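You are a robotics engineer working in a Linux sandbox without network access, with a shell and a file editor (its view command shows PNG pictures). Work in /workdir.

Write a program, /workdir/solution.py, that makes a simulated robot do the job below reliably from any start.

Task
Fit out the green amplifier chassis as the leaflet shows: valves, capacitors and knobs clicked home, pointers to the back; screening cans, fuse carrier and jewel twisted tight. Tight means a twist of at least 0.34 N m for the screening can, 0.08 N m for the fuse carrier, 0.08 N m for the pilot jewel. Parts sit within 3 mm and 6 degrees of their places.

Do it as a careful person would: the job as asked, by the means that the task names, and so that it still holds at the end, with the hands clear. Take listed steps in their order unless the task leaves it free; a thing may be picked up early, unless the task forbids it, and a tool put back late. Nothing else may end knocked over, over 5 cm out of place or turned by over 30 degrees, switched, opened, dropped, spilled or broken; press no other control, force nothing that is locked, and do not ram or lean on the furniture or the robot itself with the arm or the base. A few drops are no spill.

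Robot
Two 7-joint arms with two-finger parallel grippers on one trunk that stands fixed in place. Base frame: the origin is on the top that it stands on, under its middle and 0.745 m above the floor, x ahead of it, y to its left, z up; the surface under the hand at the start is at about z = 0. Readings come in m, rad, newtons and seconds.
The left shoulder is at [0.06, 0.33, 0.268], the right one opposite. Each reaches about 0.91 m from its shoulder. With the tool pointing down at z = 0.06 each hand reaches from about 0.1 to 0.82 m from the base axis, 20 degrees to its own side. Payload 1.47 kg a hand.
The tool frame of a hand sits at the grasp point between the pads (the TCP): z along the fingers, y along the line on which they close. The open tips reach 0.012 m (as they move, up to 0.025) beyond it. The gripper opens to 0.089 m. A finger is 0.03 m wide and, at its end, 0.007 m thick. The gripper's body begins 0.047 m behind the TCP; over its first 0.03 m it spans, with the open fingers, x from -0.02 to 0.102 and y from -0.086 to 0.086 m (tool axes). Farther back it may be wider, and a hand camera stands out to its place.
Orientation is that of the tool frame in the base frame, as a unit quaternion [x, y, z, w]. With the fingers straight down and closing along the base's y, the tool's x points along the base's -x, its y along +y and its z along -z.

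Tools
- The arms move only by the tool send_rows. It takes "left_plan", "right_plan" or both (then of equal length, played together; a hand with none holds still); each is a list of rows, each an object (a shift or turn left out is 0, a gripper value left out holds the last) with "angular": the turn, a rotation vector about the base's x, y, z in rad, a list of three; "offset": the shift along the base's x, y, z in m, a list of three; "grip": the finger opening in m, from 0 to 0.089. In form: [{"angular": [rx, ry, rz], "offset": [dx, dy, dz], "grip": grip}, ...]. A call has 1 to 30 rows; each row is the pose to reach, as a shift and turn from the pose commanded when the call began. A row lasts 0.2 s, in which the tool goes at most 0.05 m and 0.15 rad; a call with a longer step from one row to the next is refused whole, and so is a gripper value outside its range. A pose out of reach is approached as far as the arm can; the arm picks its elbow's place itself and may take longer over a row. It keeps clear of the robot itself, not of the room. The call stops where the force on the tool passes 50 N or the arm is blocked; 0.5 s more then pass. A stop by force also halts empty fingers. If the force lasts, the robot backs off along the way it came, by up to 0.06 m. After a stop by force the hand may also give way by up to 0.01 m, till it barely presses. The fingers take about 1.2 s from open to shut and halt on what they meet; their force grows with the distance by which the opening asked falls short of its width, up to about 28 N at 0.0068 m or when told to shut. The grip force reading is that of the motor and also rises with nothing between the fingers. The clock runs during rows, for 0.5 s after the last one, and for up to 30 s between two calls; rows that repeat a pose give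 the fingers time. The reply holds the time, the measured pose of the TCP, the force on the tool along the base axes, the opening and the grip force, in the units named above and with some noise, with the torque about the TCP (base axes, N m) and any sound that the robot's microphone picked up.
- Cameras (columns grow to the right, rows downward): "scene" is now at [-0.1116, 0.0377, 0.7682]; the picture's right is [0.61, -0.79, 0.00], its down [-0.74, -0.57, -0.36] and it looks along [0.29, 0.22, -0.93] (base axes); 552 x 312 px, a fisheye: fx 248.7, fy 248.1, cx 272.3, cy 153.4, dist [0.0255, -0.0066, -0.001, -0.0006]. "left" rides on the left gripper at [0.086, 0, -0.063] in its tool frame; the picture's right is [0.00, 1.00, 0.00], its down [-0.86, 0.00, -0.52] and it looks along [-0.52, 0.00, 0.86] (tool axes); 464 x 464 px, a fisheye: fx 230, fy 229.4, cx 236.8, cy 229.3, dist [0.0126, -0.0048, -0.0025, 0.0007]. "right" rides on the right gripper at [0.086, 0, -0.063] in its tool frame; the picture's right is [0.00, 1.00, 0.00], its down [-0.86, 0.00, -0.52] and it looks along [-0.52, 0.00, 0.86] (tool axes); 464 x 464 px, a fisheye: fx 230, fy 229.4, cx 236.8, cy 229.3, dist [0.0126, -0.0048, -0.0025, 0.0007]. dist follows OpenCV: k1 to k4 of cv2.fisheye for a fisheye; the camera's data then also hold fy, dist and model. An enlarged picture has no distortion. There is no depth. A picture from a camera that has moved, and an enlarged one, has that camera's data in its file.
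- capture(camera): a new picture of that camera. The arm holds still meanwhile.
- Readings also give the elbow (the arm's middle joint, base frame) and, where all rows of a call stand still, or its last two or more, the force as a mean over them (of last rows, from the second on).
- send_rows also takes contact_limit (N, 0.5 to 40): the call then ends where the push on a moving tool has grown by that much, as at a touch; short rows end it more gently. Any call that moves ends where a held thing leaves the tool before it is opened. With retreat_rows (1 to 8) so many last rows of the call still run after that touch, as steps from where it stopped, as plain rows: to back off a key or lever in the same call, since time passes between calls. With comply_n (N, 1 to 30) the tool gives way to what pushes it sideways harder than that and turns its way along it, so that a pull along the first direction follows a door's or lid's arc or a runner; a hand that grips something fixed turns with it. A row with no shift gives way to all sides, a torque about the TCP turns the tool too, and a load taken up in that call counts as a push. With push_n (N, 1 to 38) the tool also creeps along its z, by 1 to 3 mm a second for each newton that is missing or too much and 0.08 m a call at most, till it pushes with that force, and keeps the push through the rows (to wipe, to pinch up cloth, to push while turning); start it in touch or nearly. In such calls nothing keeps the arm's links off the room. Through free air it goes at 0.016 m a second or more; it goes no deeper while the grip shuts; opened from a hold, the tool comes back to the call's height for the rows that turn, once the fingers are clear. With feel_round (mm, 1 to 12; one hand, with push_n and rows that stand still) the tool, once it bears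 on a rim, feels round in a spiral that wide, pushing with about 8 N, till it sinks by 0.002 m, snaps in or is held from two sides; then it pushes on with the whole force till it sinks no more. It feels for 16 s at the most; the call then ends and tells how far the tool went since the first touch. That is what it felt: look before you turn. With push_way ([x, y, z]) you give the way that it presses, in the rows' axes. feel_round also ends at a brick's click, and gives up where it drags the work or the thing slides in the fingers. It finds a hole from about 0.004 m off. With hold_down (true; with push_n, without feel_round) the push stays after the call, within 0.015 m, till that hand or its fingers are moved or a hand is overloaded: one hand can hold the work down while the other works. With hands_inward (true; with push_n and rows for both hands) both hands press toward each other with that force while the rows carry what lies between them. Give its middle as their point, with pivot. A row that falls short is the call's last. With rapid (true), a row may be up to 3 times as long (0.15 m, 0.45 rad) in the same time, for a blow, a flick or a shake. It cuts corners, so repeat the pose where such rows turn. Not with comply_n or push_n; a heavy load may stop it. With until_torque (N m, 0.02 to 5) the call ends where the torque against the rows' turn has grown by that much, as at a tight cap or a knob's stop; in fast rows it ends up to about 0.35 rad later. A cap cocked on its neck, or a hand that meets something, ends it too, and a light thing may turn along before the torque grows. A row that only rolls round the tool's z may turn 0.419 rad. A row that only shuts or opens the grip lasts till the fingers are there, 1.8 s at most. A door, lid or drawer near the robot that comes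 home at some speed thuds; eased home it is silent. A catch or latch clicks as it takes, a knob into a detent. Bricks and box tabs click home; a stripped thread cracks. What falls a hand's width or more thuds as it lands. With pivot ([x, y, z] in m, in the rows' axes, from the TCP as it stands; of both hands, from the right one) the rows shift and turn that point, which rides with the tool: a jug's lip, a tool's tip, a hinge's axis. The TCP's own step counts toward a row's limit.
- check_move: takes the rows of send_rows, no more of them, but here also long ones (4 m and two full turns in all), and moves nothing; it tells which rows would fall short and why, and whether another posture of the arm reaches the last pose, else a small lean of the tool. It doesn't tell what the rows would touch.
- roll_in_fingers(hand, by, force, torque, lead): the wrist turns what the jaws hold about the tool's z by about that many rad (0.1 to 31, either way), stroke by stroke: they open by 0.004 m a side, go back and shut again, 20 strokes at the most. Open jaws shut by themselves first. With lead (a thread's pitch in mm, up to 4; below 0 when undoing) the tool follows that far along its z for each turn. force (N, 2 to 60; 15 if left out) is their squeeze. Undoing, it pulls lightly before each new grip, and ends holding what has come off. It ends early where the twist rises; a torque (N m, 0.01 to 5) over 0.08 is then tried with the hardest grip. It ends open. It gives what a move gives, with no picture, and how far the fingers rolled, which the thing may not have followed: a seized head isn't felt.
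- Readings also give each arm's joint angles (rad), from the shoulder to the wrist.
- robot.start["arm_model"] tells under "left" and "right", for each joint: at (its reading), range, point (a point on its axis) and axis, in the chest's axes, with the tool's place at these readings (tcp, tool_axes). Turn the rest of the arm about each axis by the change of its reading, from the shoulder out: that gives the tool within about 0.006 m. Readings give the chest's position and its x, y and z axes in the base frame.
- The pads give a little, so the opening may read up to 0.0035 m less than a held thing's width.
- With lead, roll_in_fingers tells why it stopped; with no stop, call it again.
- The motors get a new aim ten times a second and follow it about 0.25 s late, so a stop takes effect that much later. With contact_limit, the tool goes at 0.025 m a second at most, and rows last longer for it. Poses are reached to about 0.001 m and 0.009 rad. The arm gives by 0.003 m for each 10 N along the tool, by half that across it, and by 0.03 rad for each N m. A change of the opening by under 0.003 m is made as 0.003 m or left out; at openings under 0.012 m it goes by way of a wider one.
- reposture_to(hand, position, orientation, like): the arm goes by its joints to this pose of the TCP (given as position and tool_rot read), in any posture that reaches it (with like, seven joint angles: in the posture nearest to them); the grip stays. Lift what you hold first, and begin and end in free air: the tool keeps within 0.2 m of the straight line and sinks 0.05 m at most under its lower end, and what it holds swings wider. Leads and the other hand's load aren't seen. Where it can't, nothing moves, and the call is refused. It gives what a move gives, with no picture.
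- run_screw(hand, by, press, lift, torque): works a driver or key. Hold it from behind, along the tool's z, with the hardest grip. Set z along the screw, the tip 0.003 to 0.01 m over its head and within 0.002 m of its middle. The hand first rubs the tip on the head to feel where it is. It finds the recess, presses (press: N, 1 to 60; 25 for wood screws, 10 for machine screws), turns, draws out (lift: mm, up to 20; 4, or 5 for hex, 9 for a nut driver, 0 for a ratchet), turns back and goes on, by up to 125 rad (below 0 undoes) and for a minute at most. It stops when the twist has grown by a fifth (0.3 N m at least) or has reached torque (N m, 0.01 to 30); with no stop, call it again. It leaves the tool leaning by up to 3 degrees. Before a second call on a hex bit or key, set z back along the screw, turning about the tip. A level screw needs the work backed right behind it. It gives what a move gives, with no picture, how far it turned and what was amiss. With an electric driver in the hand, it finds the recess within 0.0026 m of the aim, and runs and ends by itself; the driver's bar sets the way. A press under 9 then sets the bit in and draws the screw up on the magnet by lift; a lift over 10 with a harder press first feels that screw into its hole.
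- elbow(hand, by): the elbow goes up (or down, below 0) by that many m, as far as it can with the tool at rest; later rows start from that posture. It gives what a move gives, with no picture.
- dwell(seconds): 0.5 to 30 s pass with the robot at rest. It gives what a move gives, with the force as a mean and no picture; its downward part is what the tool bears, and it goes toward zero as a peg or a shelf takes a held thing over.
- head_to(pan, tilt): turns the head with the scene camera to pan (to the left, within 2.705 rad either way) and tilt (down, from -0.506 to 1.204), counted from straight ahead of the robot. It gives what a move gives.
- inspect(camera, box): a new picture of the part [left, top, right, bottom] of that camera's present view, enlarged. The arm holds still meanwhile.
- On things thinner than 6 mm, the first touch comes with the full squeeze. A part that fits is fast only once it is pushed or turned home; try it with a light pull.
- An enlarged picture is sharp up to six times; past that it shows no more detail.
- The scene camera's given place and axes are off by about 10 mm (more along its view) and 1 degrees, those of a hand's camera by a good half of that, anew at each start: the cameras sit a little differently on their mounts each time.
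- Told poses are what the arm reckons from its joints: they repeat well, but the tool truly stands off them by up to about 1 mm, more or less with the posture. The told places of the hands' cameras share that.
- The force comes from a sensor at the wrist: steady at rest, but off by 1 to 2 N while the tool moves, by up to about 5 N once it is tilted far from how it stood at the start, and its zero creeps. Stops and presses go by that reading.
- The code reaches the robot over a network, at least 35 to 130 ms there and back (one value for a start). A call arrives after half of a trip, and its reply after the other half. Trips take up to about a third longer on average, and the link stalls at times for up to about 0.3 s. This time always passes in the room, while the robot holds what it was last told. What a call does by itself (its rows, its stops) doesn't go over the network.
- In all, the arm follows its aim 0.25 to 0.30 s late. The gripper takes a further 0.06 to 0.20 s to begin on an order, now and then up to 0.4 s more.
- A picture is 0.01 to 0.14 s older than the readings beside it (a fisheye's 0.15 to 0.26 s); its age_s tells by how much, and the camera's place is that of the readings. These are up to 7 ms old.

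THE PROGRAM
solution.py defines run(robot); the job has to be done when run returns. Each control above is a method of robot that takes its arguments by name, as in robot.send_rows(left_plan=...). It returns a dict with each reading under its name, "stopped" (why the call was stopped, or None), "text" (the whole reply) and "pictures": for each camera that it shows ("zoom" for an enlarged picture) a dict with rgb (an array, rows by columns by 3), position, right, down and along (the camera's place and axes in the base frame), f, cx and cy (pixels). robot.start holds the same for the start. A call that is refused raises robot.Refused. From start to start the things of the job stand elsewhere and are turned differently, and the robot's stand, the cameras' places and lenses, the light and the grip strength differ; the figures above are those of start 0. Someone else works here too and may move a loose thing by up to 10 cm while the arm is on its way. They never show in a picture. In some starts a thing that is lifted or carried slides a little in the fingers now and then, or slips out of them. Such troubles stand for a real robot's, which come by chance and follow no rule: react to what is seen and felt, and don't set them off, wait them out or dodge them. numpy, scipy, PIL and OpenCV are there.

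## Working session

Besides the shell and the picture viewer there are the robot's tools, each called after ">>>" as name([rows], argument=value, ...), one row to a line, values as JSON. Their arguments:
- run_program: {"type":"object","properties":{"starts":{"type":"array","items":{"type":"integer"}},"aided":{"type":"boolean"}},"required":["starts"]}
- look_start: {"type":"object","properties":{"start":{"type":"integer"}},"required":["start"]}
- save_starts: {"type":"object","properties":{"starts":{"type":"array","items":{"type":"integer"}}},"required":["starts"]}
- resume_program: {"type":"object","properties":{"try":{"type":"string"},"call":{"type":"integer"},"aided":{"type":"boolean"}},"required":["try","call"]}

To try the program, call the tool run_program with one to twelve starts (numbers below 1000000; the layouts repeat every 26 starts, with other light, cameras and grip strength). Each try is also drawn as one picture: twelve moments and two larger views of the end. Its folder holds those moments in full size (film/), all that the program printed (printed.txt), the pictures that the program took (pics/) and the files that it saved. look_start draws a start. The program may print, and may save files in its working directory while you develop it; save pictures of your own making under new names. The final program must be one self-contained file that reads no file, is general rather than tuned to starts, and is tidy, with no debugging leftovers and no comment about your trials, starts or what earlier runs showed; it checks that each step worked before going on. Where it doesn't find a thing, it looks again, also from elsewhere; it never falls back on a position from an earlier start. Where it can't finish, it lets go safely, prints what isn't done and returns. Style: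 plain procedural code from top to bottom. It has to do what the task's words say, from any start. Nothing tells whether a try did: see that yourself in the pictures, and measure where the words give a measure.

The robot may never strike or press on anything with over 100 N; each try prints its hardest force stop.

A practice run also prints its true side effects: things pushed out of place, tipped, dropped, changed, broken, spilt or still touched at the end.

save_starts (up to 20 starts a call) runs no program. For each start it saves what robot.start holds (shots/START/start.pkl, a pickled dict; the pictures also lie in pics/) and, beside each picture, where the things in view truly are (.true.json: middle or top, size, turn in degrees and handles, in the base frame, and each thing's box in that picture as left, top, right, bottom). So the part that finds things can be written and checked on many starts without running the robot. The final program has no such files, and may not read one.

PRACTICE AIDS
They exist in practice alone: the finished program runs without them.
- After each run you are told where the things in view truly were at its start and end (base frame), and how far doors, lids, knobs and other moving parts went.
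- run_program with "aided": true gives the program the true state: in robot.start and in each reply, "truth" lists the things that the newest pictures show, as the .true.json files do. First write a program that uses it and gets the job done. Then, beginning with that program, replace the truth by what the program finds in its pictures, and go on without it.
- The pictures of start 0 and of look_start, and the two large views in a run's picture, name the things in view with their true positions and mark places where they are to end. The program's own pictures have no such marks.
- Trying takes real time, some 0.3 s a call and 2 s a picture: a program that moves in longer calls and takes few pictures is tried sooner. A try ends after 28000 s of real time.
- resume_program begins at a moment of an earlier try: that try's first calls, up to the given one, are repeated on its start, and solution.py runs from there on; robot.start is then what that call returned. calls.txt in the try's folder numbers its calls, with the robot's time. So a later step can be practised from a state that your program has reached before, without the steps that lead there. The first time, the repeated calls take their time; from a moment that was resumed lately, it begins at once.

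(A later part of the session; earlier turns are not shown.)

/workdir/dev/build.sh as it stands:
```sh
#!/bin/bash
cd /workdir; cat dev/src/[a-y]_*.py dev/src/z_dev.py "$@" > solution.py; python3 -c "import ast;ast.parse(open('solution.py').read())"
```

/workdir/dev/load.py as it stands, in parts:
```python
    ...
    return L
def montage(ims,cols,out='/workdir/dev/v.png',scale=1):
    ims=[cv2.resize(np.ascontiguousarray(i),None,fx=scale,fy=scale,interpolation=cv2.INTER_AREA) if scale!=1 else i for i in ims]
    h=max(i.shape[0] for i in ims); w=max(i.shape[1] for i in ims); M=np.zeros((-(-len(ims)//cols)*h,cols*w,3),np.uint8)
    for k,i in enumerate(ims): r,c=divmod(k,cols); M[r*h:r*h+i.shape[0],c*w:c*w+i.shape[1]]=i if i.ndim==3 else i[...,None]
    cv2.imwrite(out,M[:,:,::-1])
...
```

>>> run_program(starts=[100,101,102,103,104,105,106,107,108,109,110,111])

```text
start 100: the program ran to its end; ended at 1207 s after 674 calls; force stops 0; side effects: none; picture: runs/037_start100/film.png
truly, at the start (base frame, m): brown-footed valve middle [0.734, 0.284, 0.016], turned -78.0 degrees; black-footed valve middle [0.501, 0.491, 0.028], turned -21.0 degrees; black-footed valve middle [0.403, 0.48, 0.018], turned 120.0 degrees; small glass valve middle [0.66, 0.361, 0.049], turned -135.0 degrees; screening can middle [0.438, -0.013, 0.015], turned -45.0 degrees; small glass valve middle [0.61, 0.411, 0.049], turned -135.0 degrees; screening can middle [0.225, 0.061, 0.027], turned -69.0 degrees; small glass valve middle [0.561, 0.46, 0.049], turned -135.0 degrees; screening can middle [0.311, 0.339, 0.025], turned 176.0 degrees; tall can capacitor middle [0.793, 0.445, 0.029], turned 110.0 degrees; tall can capacitor middle [0.719, 0.504, 0.03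], turned -113.0 degrees; pointer knob middle [0.267, 0.021, 0.023], turned -119.0 degrees; pointer knob middle [0.198, -0.049, 0.023], turned 55.0 degrees; pointer knob middle [0.305, -0.032, 0.023], turned 123.0 degrees; pointer knob middle [0.115, 0.188, 0.011], turned -118.0 degrees; fuse carrier middle [0.191, 0.186, 0.024], turned 38.0 degrees
truly, at the end (base frame, m): brown-footed valve middle [0.54, 0.344, 0.109], turned -90.0 degrees; black-footed valve middle [0.501, 0.306, 0.109], turned 97.0 degrees; black-footed valve middle [0.462, 0.267, 0.109], turned 98.0 degrees; screening can middle [0.423, 0.228, 0.099], turned -27.0 degrees; small glass valve middle [0.423, 0.228, 0.098], turned -120.0 degrees; screening can middle [0.358, 0.163, 0.099], turned 131.0 degrees; small glass valve middle [0.39, 0.195, 0.098], turned -90.0 degrees; screening can middle [0.39, 0.195, 0.099], turned 116.0 degrees; tall can capacitor middle [0.479, 0.199, 0.098], turned -95.0 degrees; tall can capacitor middle [0.518, 0.238, 0.098], turned -123.0 degrees; pointer knob middle [0.324, 0.201, 0.076], turned -135.0 degrees; pointer knob middle [0.391, 0.269, 0.076], turned -135.0 degrees; pointer knob middle [0.357, 0.235, 0.076], turned -135.0 degrees; pointer knob middle [0.425, 0.303, 0.076], turned -135.0 degrees; fuse carrier middle [0.504, 0.385, 0.081], turned 97.0 degrees; pilot jewel middle [0.464, 0.345, 0.078], turned 49.0 degrees
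All parts are fitted.

start 101: the program ran to its end; ended at 1230 s after 741 calls; force stops 0; side effects: none; picture: runs/037_start101/film.png
truly, at the start (base frame, m): brown-footed valve middle [0.929, 0.328, 0.016], turned -50.0 degrees; black-footed valve middle [0.658, 0.459, 0.06], turned -135.0 degrees; black-footed valve middle [0.505, 0.632, 0.016], turned -34.0 degrees; small glass valve middle [0.66, 0.361, 0.049], turned -135.0 degrees; screening can middle [0.605, 0.187, 0.015], turned -44.0 degrees; small glass valve middle [0.61, 0.411, 0.049], turned -135.0 degrees; screening can middle [0.234, -0.068, 0.026], turned -173.0 degrees; small glass valve middle [0.561, 0.46, 0.049], turned -135.0 degrees; screening can middle [0.191, 0.303, 0.015], turned -94.0 degrees; tall can capacitor middle [0.861, 0.387, 0.018], turned -175.0 degrees; tall can capacitor middle [0.693, 0.508, 0.03], turned 46.0 degrees; pointer knob middle [0.305, -0.041, 0.023], turned -61.0 degrees; pointer knob middle [0.172, -0.004, 0.023], turned -169.0 degrees; pointer knob middle [0.307, 0.099, 0.023], turned -25.0 degrees; pointer knob middle [0.283, 0.305, 0.023], turned 63.0 degrees; fuse carrier middle [0.118, 0.19, 0.012], turned 31.0 degrees
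truly, at the end (base frame, m): brown-footed valve middle [0.54, 0.344, 0.109], turned -44.0 degrees; black-footed valve middle [0.462, 0.266, 0.109], turned -135.0 degrees; black-footed valve middle [0.501, 0.306, 0.109], turned -127.0 degrees; small glass valve middle [0.423, 0.228, 0.098], turned -105.0 degrees; screening can middle [0.423, 0.228, 0.099], turned -173.0 degrees; small glass valve middle [0.39, 0.195, 0.098], turned -135.0 degrees; screening can middle [0.39, 0.195, 0.099], turned 115.0 degrees; screening can middle [0.358, 0.163, 0.099], turned 10.0 degrees; tall can capacitor middle [0.479, 0.199, 0.098], turned -13.0 degrees; tall can capacitor middle [0.518, 0.238, 0.098], turned -95.0 degrees; pointer knob middle [0.358, 0.235, 0.076], turned -135.0 degrees; pointer knob middle [0.324, 0.201, 0.076], turned -135.0 degrees; pointer knob middle [0.391, 0.269, 0.076], turned -135.0 degrees; pointer knob middle [0.425, 0.303, 0.076], turned -135.0 degrees; fuse carrier middle [0.504, 0.385, 0.081], turned 97.0 degrees; pilot jewel middle [0.464, 0.345, 0.078], turned 117.0 degrees
All parts are fitted.

start 102: the program ran to its end; ended at 1395 s after 994 calls; force stops 0; side effects: none; picture: runs/037_start102/film.png
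truly, at the start (base frame, m): brown-footed valve middle [0.672, 0.531, 0.028], turned -109.0 degrees; black-footed valve middle [0.456, 0.545, 0.016], turned 163.0 degrees; black-footed valve middle [0.412, 0.402, 0.028], turned 117.0 degrees; small glass valve middle [0.66, 0.361, 0.049], turned -135.0 degrees; screening can middle [0.422, -0.048, 0.015], turned 105.0 degrees; small glass valve middle [0.61, 0.411, 0.049], turned -135.0 degrees; screening can middle [0.234, -0.081, 0.026], turned -164.0 degrees; small glass valve middle [0.561, 0.46, 0.049], turned -135.0 degrees; screening can middle [0.193, 0.276, 0.015], turned -25.0 degrees; tall can capacitor middle [0.906, 0.413, 0.018], turned 167.0 degrees; tall can capacitor middle [0.75, 0.311, 0.017], turned -45.0 degrees; pointer knob middle [0.284, -0.038, 0.023], turned -44.0 degrees; pointer knob middle [0.203, 0.03, 0.023], turned -165.0 degrees; pointer knob middle [0.181, -0.034, 0.023], turned 46.0 degrees; pointer knob middle [0.257, 0.228, 0.023], turned 145.0 degrees; fuse carrier middle [0.024, 0.205, 0.012], turned 130.0 degrees
truly, at the end (base frame, m): brown-footed valve middle [0.54, 0.345, 0.109], turned 37.0 degrees; black-footed valve middle [0.462, 0.267, 0.109], turned -56.0 degrees; black-footed valve middle [0.501, 0.307, 0.11], turned 100.0 degrees; small glass valve middle [0.423, 0.228, 0.098], turned -120.0 degrees; screening can middle [0.358, 0.163, 0.099], turned -29.0 degrees; small glass valve middle [0.39, 0.195, 0.098], turned -120.0 degrees; screening can middle [0.423, 0.228, 0.099], turned 150.0 degrees; small glass valve middle [0.358, 0.163, 0.098], turned -135.0 degrees; screening can middle [0.39, 0.195, 0.099], turned 133.0 degrees; tall can capacitor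 middle [1.055, 0.455, 0.018], turned 117.0 degrees; tall can capacitor middle [0.518, 0.238, 0.098], turned -12.0 degrees; pointer knob middle [0.324, 0.201, 0.076], turned -135.0 degrees; pointer knob middle [0.358, 0.235, 0.076], turned -135.0 degrees; pointer knob middle [0.392, 0.269, 0.076], turned -135.0 degrees; pointer knob middle [0.426, 0.303, 0.076], turned -135.0 degrees; fuse carrier middle [0.504, 0.385, 0.081], turned -20.0 degrees
The capacitor slipped out of the fingers.
The footed valve slipped out of the fingers.
Not done: a capacitor

start 103: the program ran to its end; ended at 1455 s after 860 calls; force stops 0; side effects: none; picture: runs/037_start103/film.png
truly, at the start (base frame, m): brown-footed valve middle [0.846, 0.495, 0.016], turned 64.0 degrees; black-footed valve middle [0.402, 0.393, 0.028], turned 137.0 degrees; black-footed valve middle [0.5, 0.492, 0.028], turned 117.0 degrees; small glass valve middle [0.66, 0.361, 0.049], turned -135.0 degrees; screening can middle [0.59, 0.156, 0.014], turned -4.0 degrees; small glass valve middle [0.61, 0.411, 0.049], turned -135.0 degrees; screening can middle [0.191, 0.027, 0.026], turned 111.0 degrees; small glass valve middle [0.561, 0.46, 0.049], turned -135.0 degrees; screening can middle [0.252, 0.33, 0.015], turned -33.0 degrees; tall can capacitor middle [0.757, 0.514, 0.029], turned 129.0 degrees; tall can capacitor middle [0.683, 0.517, 0.03], turned -128.0 degrees; pointer knob middle [0.386, -0.039, 0.009], turned -55.0 degrees; pointer knob middle [0.286, -0.033, 0.023], turned 93.0 degrees; pointer knob middle [0.293, 0.146, 0.023], turned 10.0 degrees; pointer knob middle [0.276, 0.246, 0.023], turned 170.0 degrees; fuse carrier middle [0.147, 0.159, 0.024],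 turned 87.0 degrees
truly, at the end (base frame, m): brown-footed valve middle [0.54, 0.344, 0.109], turned -139.0 degrees; black-footed valve middle [0.501, 0.306, 0.109], turned 91.0 degrees; black-footed valve middle [0.462, 0.267, 0.109], turned 87.0 degrees; small glass valve middle [0.423, 0.228, 0.098], turned -60.0 degrees; screening can middle [0.423, 0.228, 0.099], turned -23.0 degrees; small glass valve middle [0.358, 0.163, 0.098], turned -135.0 degrees; screening can middle [0.39, 0.195, 0.099], turned 119.0 degrees; small glass valve middle [0.39, 0.195, 0.098], turned -90.0 degrees; screening can middle [0.358, 0.163, 0.099], turned 119.0 degrees; tall can capacitor middle [0.518, 0.238, 0.098], turned 134.0 degrees; tall can capacitor middle [0.479, 0.199, 0.098], turned -107.0 degrees; pointer knob middle [0.425, 0.303, 0.076], turned -135.0 degrees; pointer knob middle [0.324, 0.201, 0.076], turned -135.0 degrees; pointer knob middle [0.391, 0.269, 0.076], turned -135.0 degrees; pointer knob middle [0.357, 0.235, 0.076], turned -135.0 degrees; fuse carrier middle [0.504, 0.385, 0.081], turned 2.0 degrees
All parts are fitted.

start 104: the program ran to its end; ended at 1446 s after 833 calls; force stops 0; side effects: none; picture: runs/037_start104/film.png
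truly, at the start (base frame, m): brown-footed valve middle [0.793, 0.419, 0.027], turned 89.0 degrees; black-footed valve middle [0.525, 0.5, 0.028], turned -37.0 degrees; black-footed valve middle [0.367, 0.5, 0.016], turned 17.0 degrees; small glass valve middle [0.66, 0.361, 0.049], turned -135.0 degrees; screening can middle [0.593, 0.18, 0.021], turned 55.0 degrees; small glass valve middle [0.61, 0.411, 0.049], turned -135.0 degrees; screening can middle [0.24, -0.022, 0.027], turned -35.0 degrees; small glass valve middle [0.561, 0.46, 0.049], turned -135.0 degrees; screening can middle [0.072, 0.001, 0.015], turned 24.0 degrees; tall can capacitor middle [0.77, 0.497, 0.029], turned -149.0 degrees; tall can capacitor middle [0.695, 0.557, 0.029], turned -77.0 degrees; pointer knob middle [0.318, -0.102, 0.009], turned -57.0 degrees; pointer knob middle [0.29, -0.001, 0.023], turned 27.0 degrees; pointer knob middle [0.215, -0.072, 0.023], turned 72.0 degrees; pointer knob middle [0.138, 0.198, 0.009], turned 18.0 degrees; fuse carrier middle [0.225, 0.099, 0.024], turned -41.0 degrees
truly, at the end (base frame, m): brown-footed valve middle [0.54, 0.344, 0.109], turned 128.0 degrees; black-footed valve middle [0.501, 0.306, 0.109], turned 105.0 degrees; black-footed valve middle [0.462, 0.267, 0.109], turned 99.0 degrees; screening can middle [0.423, 0.228, 0.099], turned 10.0 degrees; small glass valve middle [0.39, 0.195, 0.098], turned -59.0 degrees; screening can middle [0.39, 0.195, 0.099], turned -176.0 degrees; small glass valve middle [0.358, 0.163, 0.098], turned -121.0 degrees; screening can middle [0.358, 0.163, 0.099], turned -88.0 degrees; tall can capacitor middle [0.479, 0.199, 0.098], turned -150.0 degrees; tall can capacitor middle [0.518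, 0.238, 0.098], turned -95.0 degrees; pointer knob middle [0.392, 0.269, 0.076], turned -135.0 degrees; pointer knob middle [0.324, 0.201, 0.076], turned -135.0 degrees; pointer knob middle [0.358, 0.235, 0.076], turned -135.0 degrees; pointer knob middle [0.425, 0.303, 0.076], turned -135.0 degrees; fuse carrier middle [0.504, 0.385, 0.081], turned 121.0 degrees; pilot jewel middle [0.464, 0.345, 0.078], turned 31.0 degrees
All parts are fitted.

start 105: the program ran to its end; ended at 1202 s after 671 calls; force stops 0; side effects: none; picture: runs/037_start105/film.png
truly, at the start (base frame, m): brown-footed valve middle [0.734, 0.475, 0.028], turned 24.0 degrees; black-footed valve middle [0.436, 0.43, 0.027], turned 60.0 degrees; black-footed valve middle [0.581, 0.581, 0.027], turned -112.0 degrees; small glass valve middle [0.66, 0.361, 0.049], turned -135.0 degrees; screening can middle [0.457, -0.05, 0.015], turned 131.0 degrees; small glass valve middle [0.61, 0.411, 0.049], turned -135.0 degrees; screening can middle [0.223, 0.086, 0.027], turned 175.0 degrees; small glass valve middle [0.561, 0.46, 0.049], turned -135.0 degrees; screening can middle [0.216, 0.287, 0.015], turned -116.0 degrees; tall can capacitor middle [0.799, 0.466, 0.029], turned -132.0 degrees; tall can capacitor middle [0.719, 0.563, 0.028], turned 71.0 degrees; pointer knob middle [0.294, -0.078, 0.023], turned -17.0 degrees; pointer knob middle [0.162, -0.069, 0.009], turned 38.0 degrees; pointer knob middle [0.273, -0.027, 0.023], turned 104.0 degrees; pointer knob middle [0.121, 0.167, 0.011], turned -117.0 degrees; fuse carrier middle [0.224, 0.152, 0.024], turned 48.0 degrees
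truly, at the end (base frame, m): brown-footed valve middle [0.54, 0.343, 0.11], turned 102.0 degrees; black-footed valve middle [0.462, 0.267, 0.109], turned 102.0 degrees; black-footed valve middle [0.501, 0.305, 0.109], turned 84.0 degrees; screening can middle [0.358, 0.163, 0.099], turned 132.0 degrees; small glass valve middle [0.39, 0.195, 0.098], turned 15.0 degrees; screening can middle [0.423, 0.228, 0.099], turned -22.0 degrees; small glass valve middle [0.358, 0.163, 0.098], turned -119.0 degrees; screening can middle [0.39, 0.195, 0.099], turned 134.0 degrees; tall can capacitor middle [0.479, 0.199, 0.098], turned -110.0 degrees; tall can capacitor middle [0.518, 0.238, 0.098], turned -148.0 degrees; pointer knob middle [0.358, 0.235, 0.076], turned -135.0 degrees; pointer knob middle [0.426, 0.303, 0.076], turned -135.0 degrees; pointer knob middle [0.324, 0.201, 0.076], turned -135.0 degrees; pointer knob middle [0.392, 0.269, 0.076], turned -135.0 degrees; fuse carrier middle [0.504, 0.385, 0.081], turned 106.0 degrees; pilot jewel middle [0.464, 0.345, 0.078], turned 89.0 degrees
All parts are fitted.

start 106: the program ran to its end; ended at 1384 s after 835 calls; force stops 0; side effects: none; picture: runs/037_start106/film.png
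truly, at the start (base frame, m): brown-footed valve middle [0.843, 0.646, 0.016], turned -138.0 degrees; black-footed valve middle [0.694, 0.494, 0.06], turned -135.0 degrees; black-footed valve middle [0.412, 0.575, 0.016], turned 159.0 degrees; small glass valve middle [0.695, 0.397, 0.049], turned -135.0 degrees; screening can middle [0.407, 0.052, 0.026], turned -169.0 degrees; small glass valve middle [0.646, 0.446, 0.049], turned -135.0 degrees; screening can middle [0.339, 0.015, 0.027], turned -123.0 degrees; small glass valve middle [0.596, 0.496, 0.049], turned -135.0 degrees; screening can middle [0.181, 0.325, 0.015], turned 94.0 degrees; tall can capacitor middle [0.841, 0.443, 0.026], turned -37.0 degrees; tall can capacitor middle [0.795, 0.513, 0.029], turned 148.0 degrees; pointer knob middle [0.345, -0.067, 0.009], turned -38.0 degrees; pointer knob middle [0.29, -0.032, 0.023], turned 128.0 degrees; pointer knob middle [0.303, 0.136, 0.023], turned -49.0 degrees; pointer knob middle [0.169, 0.142, 0.023], turned -46.0 degrees; fuse carrier middle [0.192, 0.056, 0.023], turned -52.0 degrees
truly, at the end (base frame, m): brown-footed valve middle [0.575, 0.38, 0.109], turned 91.0 degrees; black-footed valve middle [0.497, 0.302, 0.109], turned -90.0 degrees; black-footed valve middle [0.536, 0.341, 0.109], turned 61.0 degrees; screening can middle [0.426, 0.23, 0.099], turned 134.0 degrees; screening can middle [0.458, 0.263, 0.099], turned 81.0 degrees; screening can middle [0.393, 0.198, 0.099], turned 166.0 degrees; tall can capacitor middle [0.554, 0.274, 0.098], turned 31.0 degrees; tall can capacitor middle [0.514, 0.234, 0.098], turned -112.0 degrees; pointer knob middle [0.461, 0.338, 0.076], turned -135.0 degrees; pointer knob middle [0.393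, 0.27, 0.076], turned -135.0 degrees; pointer knob middle [0.359, 0.236, 0.076], turned -135.0 degrees; pointer knob middle [0.427, 0.304, 0.076], turned -135.0 degrees; fuse carrier middle [0.539, 0.42, 0.081], turned 114.0 degrees; pilot jewel middle [0.499, 0.38, 0.078], turned 61.0 degrees
The footed valve slipped out of the fingers.
The footed valve slipped out of the fingers.
All parts are fitted.

start 107: the program ran to its end; ended at 1376 s after 901 calls; force stops 0; side effects: none; picture: runs/037_start107/film.png
truly, at the start (base frame, m): brown-footed valve middle [0.872, 0.532, 0.016], turned -142.0 degrees; black-footed valve middle [0.658, 0.459, 0.06], turned -135.0 degrees; black-footed valve middle [0.462, 0.51, 0.023], turned 97.0 degrees; small glass valve middle [0.66, 0.361, 0.049], turned -135.0 degrees; screening can middle [0.531, 0.109, 0.015], turned -76.0 degrees; small glass valve middle [0.61, 0.411, 0.049], turned -135.0 degrees; screening can middle [0.33, -0.03, 0.027], turned -69.0 degrees; small glass valve middle [0.561, 0.46, 0.049], turned -135.0 degrees; screening can middle [0.209, 0.327, 0.015], turned -21.0 degrees; tall can capacitor middle [0.818, 0.236, 0.018], turned -63.0 degrees; tall can capacitor middle [0.717, 0.587, 0.025], turned 58.0 degrees; pointer knob middle [0.214, -0.091, 0.011], turned 30.0 degrees; pointer knob middle [0.275, -0.071, 0.023], turned -135.0 degrees; pointer knob middle [0.225, 0.079, 0.023], turned -127.0 degrees; pointer knob middle [0.099, 0.178, 0.011], turned 14.0 degrees; fuse carrier middle [0.252, 0.47, 0.012], turned -72.0 degrees
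truly, at the end (base frame, m): brown-footed valve middle [0.54, 0.345, 0.109], turned 92.0 degrees; black-footed valve middle [0.462, 0.267, 0.109], turned -135.0 degrees; black-footed valve middle [0.501, 0.306, 0.109], turned 165.0 degrees; screening can middle [0.423, 0.228, 0.099], turned -29.0 degrees; screening can middle [0.358, 0.163, 0.099], turned 71.0 degrees; screening can middle [0.39, 0.195, 0.099], turned -124.0 degrees; tall can capacitor middle [0.479, 0.199, 0.098], turned -61.0 degrees; tall can capacitor middle [0.518, 0.238, 0.098], turned -95.0 degrees; pointer knob middle [0.425, 0.303, 0.076], turned -135.0 degrees; pointer knob middle [0.324, 0.201, 0.076], turned -135.0 degrees; pointer knob middle [0.357, 0.235, 0.076], turned -135.0 degrees; pointer knob middle [0.391, 0.269, 0.076], turned -135.0 degrees; fuse carrier middle [0.504, 0.385, 0.081], turned -78.0 degrees; pilot jewel middle [0.464, 0.345, 0.078], turned -55.0 degrees
All parts are fitted.

start 108: the program ran to its end; ended at 1382 s after 817 calls; force stops 0; side effects: none; picture: runs/037_start108/film.png
truly, at the start (base frame, m): brown-footed valve middle [0.822, 0.273, 0.016], turned -37.0 degrees; black-footed valve middle [0.426, 0.456, 0.026], turned 168.0 degrees; black-footed valve middle [0.564, 0.567, 0.027], turned 82.0 degrees; small glass valve middle [0.66, 0.361, 0.049], turned -135.0 degrees; screening can middle [0.542, 0.105, 0.015], turned -88.0 degrees; small glass valve middle [0.61, 0.411, 0.049], turned -135.0 degrees; screening can middle [0.335, 0.122, 0.027], turned 41.0 degrees; small glass valve middle [0.561, 0.46, 0.049], turned -135.0 degrees; screening can middle [0.315, 0.278, 0.027], turned -89.0 degrees; tall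 can capacitor middle [0.755, 0.513, 0.029], turned -111.0 degrees; tall can capacitor middle [0.737, 0.458, 0.029], turned -148.0 degrees; pointer knob middle [0.229, -0.066, 0.023], turned -148.0 degrees; pointer knob middle [0.225, 0.058, 0.023], turned -103.0 degrees; pointer knob middle [0.32, 0.0, 0.023], turned 149.0 degrees; pointer knob middle [0.09, 0.153, 0.011], turned -90.0 degrees; fuse carrier middle [0.277, 0.343, 0.012], turned -26.0 degrees
truly, at the end (base frame, m): brown-footed valve middle [0.54, 0.345, 0.109], turned 175.0 degrees; black-footed valve middle [0.501, 0.306, 0.109], turned 114.0 degrees; black-footed valve middle [0.462, 0.267, 0.109], turned 88.0 degrees; screening can middle [0.423, 0.228, 0.099], turned 153.0 degrees; small glass valve middle [0.423, 0.228, 0.098], turned -60.0 degrees; screening can middle [0.358, 0.163, 0.099], turned 92.0 degrees; small glass valve middle [0.39, 0.195, 0.098], turned -135.0 degrees; screening can middle [0.39, 0.195, 0.099], turned -90.0 degrees; tall can capacitor middle [0.518, 0.238, 0.098], turned 170.0 degrees; tall can capacitor middle [0.479, 0.199, 0.098], turned -94.0 degrees; pointer knob middle [0.391, 0.269, 0.076], turned -135.0 degrees; pointer knob middle [0.324, 0.201, 0.076], turned -135.0 degrees; pointer knob middle [0.357, 0.235, 0.076], turned -135.0 degrees; pointer knob middle [0.425, 0.303, 0.076], turned -135.0 degrees; fuse carrier middle [0.503, 0.385, 0.081], turned -155.0 degrees; pilot jewel middle [0.464, 0.345, 0.078], turned 163.0 degrees
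All parts are fitted.

start 109: the program ran to its end; ended at 1271 s after 756 calls; force stops 0; side effects: none; picture: runs/037_start109/film.png
truly, at the start (base frame, m): brown-footed valve middle [0.739, 0.463, 0.028], turned 44.0 degrees; black-footed valve middle [0.393, 0.393, 0.028], turned 14.0 degrees; black-footed valve middle [0.442, 0.453, 0.027], turned 107.0 degrees; small glass valve middle [0.66, 0.361, 0.049], turned -135.0 degrees; screening can middle [0.545, 0.117, 0.014], turned 87.0 degrees; small glass valve middle [0.61, 0.411, 0.049], turned -135.0 degrees; screening can middle [0.339, 0.082, 0.027], turned -16.0 degrees; small glass valve middle [0.561, 0.46, 0.049], turned -135.0 degrees; screening can middle [0.256, 0.212, 0.027], turned -68.0 degrees; tall can capacitor middle [0.84, 0.456, 0.018], turned -71.0 degrees; tall can capacitor middle [0.719, 0.542, 0.029], turned 69.0 degrees; pointer knob middle [0.236, 0.045, 0.023], turned -143.0 degrees; pointer knob middle [0.196, -0.043, 0.023], turned -81.0 degrees; pointer knob middle [0.142, -0.019, 0.011], turned -130.0 degrees; pointer knob middle [0.066, 0.116, 0.009], turned 100.0 degrees; fuse carrier middle [0.242, 0.311, 0.012], turned -134.0 degrees
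truly, at the end (base frame, m): brown-footed valve middle [0.54, 0.344, 0.109], turned 108.0 degrees; black-footed valve middle [0.5, 0.306, 0.109], turned 77.0 degrees; black-footed valve middle [0.461, 0.267, 0.109], turned 133.0 degrees; screening can middle [0.423, 0.228, 0.099], turned 155.0 degrees; screening can middle [0.39, 0.195, 0.099], turned 127.0 degrees; screening can middle [0.358, 0.163, 0.099], turned 124.0 degrees; tall can capacitor middle [0.479, 0.199, 0.098], turned -72.0 degrees; tall can capacitor middle [0.518, 0.238, 0.098], turned -84.0 degrees; pointer knob middle [0.323, 0.201, 0.076], turned -135.0 degrees; pointer knob middle [0.357, 0.235, 0.076], turned -135.0 degrees; pointer knob middle [0.391, 0.269, 0.076], turned -135.0 degrees; pointer knob middle [0.425, 0.303, 0.076], turned -135.0 degrees; fuse carrier middle [0.503, 0.385, 0.081], turned -141.0 degrees; pilot jewel middle [0.464, 0.345, 0.078], turned -32.0 degrees
All parts are fitted.

start 110: the program ran to its end; ended at 1308 s after 786 calls; force stops 0; side effects: none; picture: runs/037_start110/film.png
truly, at the start (base frame, m): brown-footed valve middle [0.796, 0.404, 0.025], turned -6.0 degrees; black-footed valve middle [0.563, 0.553, 0.028], turned 119.0 degrees; black-footed valve middle [0.423, 0.416, 0.028], turned 110.0 degrees; small glass valve middle [0.66, 0.361, 0.049], turned -135.0 degrees; screening can middle [0.504, 0.065, 0.014], turned -7.0 degrees; small glass valve middle [0.61, 0.411, 0.049], turned -135.0 degrees; screening can middle [0.304, -0.018, 0.027], turned 100.0 degrees; small glass valve middle [0.561, 0.46, 0.049], turned -135.0 degrees; screening can middle [0.278, 0.277, 0.027], turned 127.0 degrees; tall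 can capacitor middle [0.766, 0.519, 0.028], turned 35.0 degrees; tall can capacitor middle [0.722, 0.569, 0.026], turned 13.0 degrees; pointer knob middle [0.21, -0.085, 0.014], turned -21.0 degrees; pointer knob middle [0.334, 0.041, 0.023], turned -20.0 degrees; pointer knob middle [0.195, 0.021, 0.023], turned -44.0 degrees; pointer knob middle [0.13, 0.182, 0.009], turned 6.0 degrees; fuse carrier middle [0.253, 0.212, 0.024], turned -120.0 degrees
truly, at the end (base frame, m): brown-footed valve middle [0.539, 0.345, 0.109], turned 86.0 degrees; black-footed valve middle [0.462, 0.268, 0.11], turned 99.0 degrees; black-footed valve middle [0.501, 0.306, 0.109], turned 115.0 degrees; screening can middle [0.423, 0.228, 0.099], turned -179.0 degrees; screening can middle [0.39, 0.195, 0.099], turned 122.0 degrees; screening can middle [0.358, 0.163, 0.099], turned 133.0 degrees; tall can capacitor middle [0.479, 0.199, 0.098], turned -99.0 degrees; tall can capacitor middle [0.518, 0.238, 0.098], turned -99.0 degrees; pointer knob middle [0.391, 0.269, 0.076], turned -135.0 degrees; pointer knob middle [0.357, 0.235, 0.076], turned -135.0 degrees; pointer knob middle [0.323, 0.201, 0.076], turned -135.0 degrees; pointer knob middle [0.425, 0.303, 0.076], turned -135.0 degrees; fuse carrier middle [0.504, 0.385, 0.081], turned 80.0 degrees; pilot jewel middle [0.464, 0.345, 0.078], turned 22.0 degrees
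All parts are fitted.

start 111: the program ran to its end; ended at 1274 s after 725 calls; force stops 0; side effects: none; picture: runs/037_start111/film.png
truly, at the start (base frame, m): brown-footed valve middle [0.738, 0.469, 0.028], turned -165.0 degrees; black-footed valve middle [0.414, 0.456, 0.024], turned 93.0 degrees; black-footed valve middle [0.609, 0.508, 0.06], turned -135.0 degrees; small glass valve middle [0.66, 0.361, 0.049], turned -135.0 degrees; screening can middle [0.603, 0.181, 0.017], turned -73.0 degrees; small glass valve middle [0.61, 0.411, 0.049], turned -135.0 degrees; screening can middle [0.065, -0.05, 0.015], turned -161.0 degrees; small glass valve middle [0.561, 0.46, 0.049], turned -135.0 degrees; screening can middle [0.057, 0.125, 0.015], turned 159.0 degrees; tall can capacitor middle [0.798, 0.401, 0.026], turned -62.0 degrees; tall can capacitor middle [0.726, 0.596, 0.017], turned 85.0 degrees; pointer knob middle [0.331, -0.03, 0.023], turned -146.0 degrees; pointer knob middle [0.268, -0.083, 0.023], turned -5.0 degrees; pointer knob middle [0.178, 0.023, 0.023], turned -35.0 degrees; pointer knob middle [0.302, 0.358, 0.011], turned -109.0 degrees; fuse carrier middle [0.143, 0.135, 0.024], turned 92.0 degrees
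truly, at the end (base frame, m): brown-footed valve middle [0.54, 0.345, 0.109], turned 115.0 degrees; black-footed valve middle [0.501, 0.306, 0.109], turned 68.0 degrees; black-footed valve middle [0.463, 0.266, 0.11], turned -90.0 degrees; screening can middle [0.423, 0.228, 0.099], turned 99.0 degrees; small glass valve middle [0.39, 0.195, 0.098], turned 15.0 degrees; screening can middle [0.39, 0.195, 0.099], turned 161.0 degrees; small glass valve middle [0.423, 0.228, 0.098], turned -120.0 degrees; screening can middle [0.358, 0.163, 0.099], turned -136.0 degrees; tall can capacitor middle [0.479, 0.199, 0.098], turned -100.0 degrees; tall can capacitor middle [0.518, 0.238, 0.098], turned 83.0 degrees; pointer knob middle [0.324, 0.201, 0.076], turned -135.0 degrees; pointer knob middle [0.357, 0.235, 0.076], turned -136.0 degrees; pointer knob middle [0.425, 0.303, 0.076], turned -135.0 degrees; pointer knob middle [0.391, 0.269, 0.076], turned -135.0 degrees; fuse carrier middle [0.503, 0.385, 0.081], turned 84.0 degrees; pilot jewel middle [0.464, 0.345, 0.078], turned 30.0 degrees
All parts are fitted.
```

```bash
cd /workdir; ls runs/037_start102 | head; wc -l runs/037_start102/calls.txt; head -3 runs/037_start102/calls.txt | cut -c1-250; grep -nE 'left the tool|thud|stopped' runs/037_start102/calls.txt | cut -c1-220 | head -20; ls runs/037_start102/pics | wc -l
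```

```text
calls.txt
film
film.png
pics
printed.txt
solution.py
987 runs/037_start102/calls.txt
1 1.2 s head_to
2 1.2 s capture
3 4.0 s reposture_to
762
```

View /workdir/runs/037_start102/film.png

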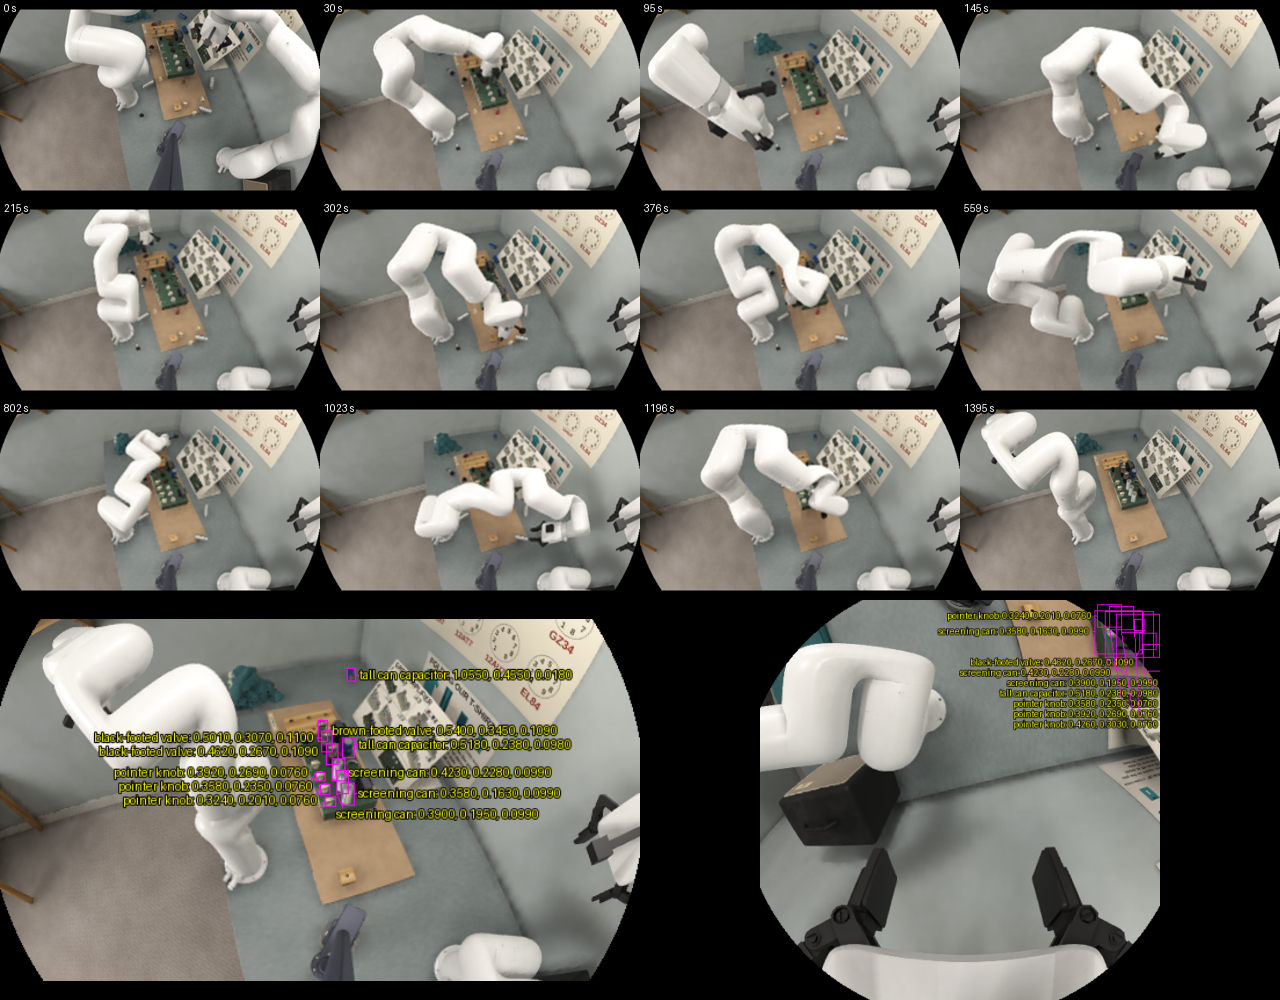

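```bash
cd /workdir; ls runs/037_start103/film; python3 - <<'E'
import cv2,glob,numpy as np
ims=[]
for s in range(100,112):
    f=sorted(glob.glob(f'/workdir/runs/037_start{s}/film/*'))
    f=[x for x in f if x.endswith(('.png','.jpg'))]
    im=cv2.imread(f[-1]); h,w=im.shape[:2]
    if s==100: print(f[-3:],im.shape)
    c=im[int(h*0.17):int(h*0.67),int(w*0.38):int(w*0.68)]
    c=cv2.resize(c,(400,int(400*c.shape[0]/c.shape[1])),interpolation=cv2.INTER_CUBIC); cv2.putText(c,str(s),(4,20),0,0.7,(0,255,255),2); ims.append(c)
cv2.imwrite('/workdir/dev/v.png',np.vstack([np.hstack(ims[k:k+4]) for k in (0,4,8)]))
E
```

```text
00_0s.png
01_30s.png
02_102s.png
03_154s.png
04_217s.png
05_340s.png
06_468s.png
07_774s.png
08_906s.png
09_1060s.png
10_1306s.png
11_1455s.png
['/workdir/runs/037_start100/film/09_893s.png', '/workdir/runs/037_start100/film/10_1045s.png', '/workdir/runs/037_start100/film/11_1207s.png'] (400, 640, 3)
```

View /workdir/dev/v.png

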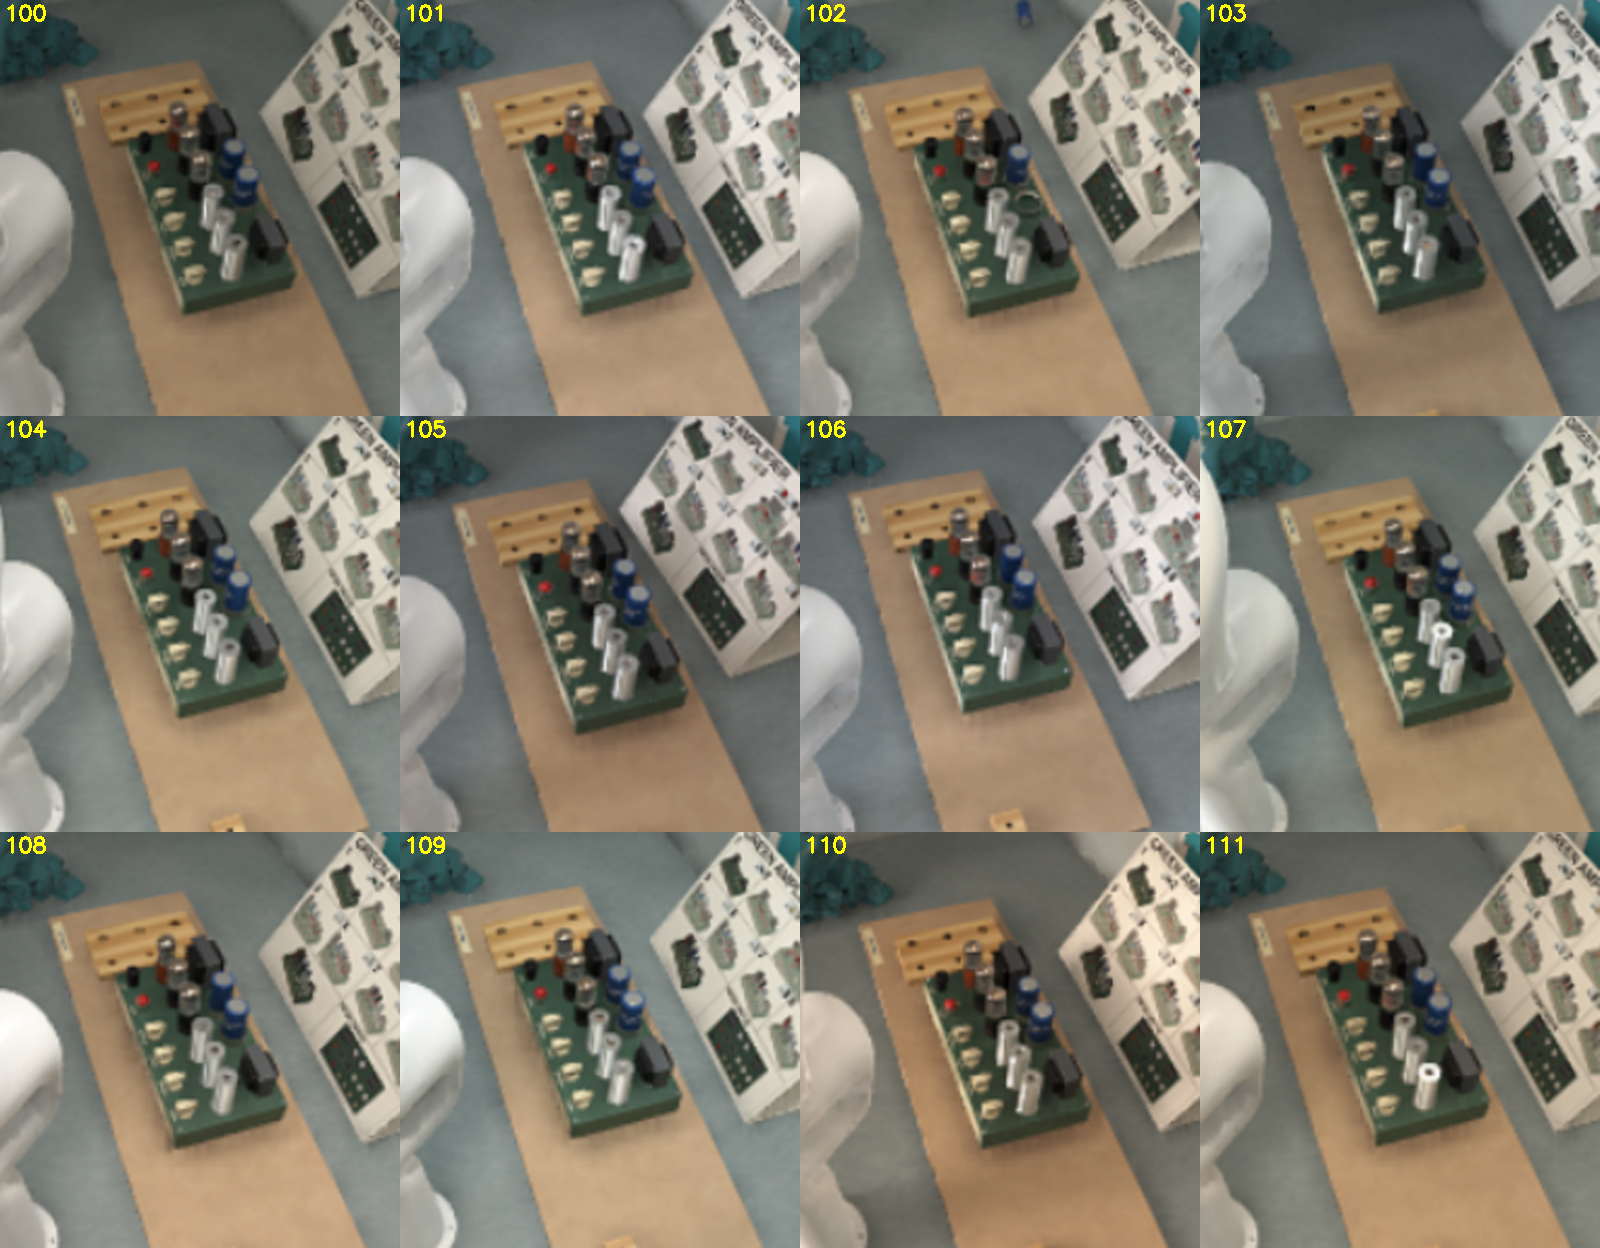

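```bash
cd /workdir; dev/build.sh; wc -l solution.py
```

```text
2314 solution.py
```

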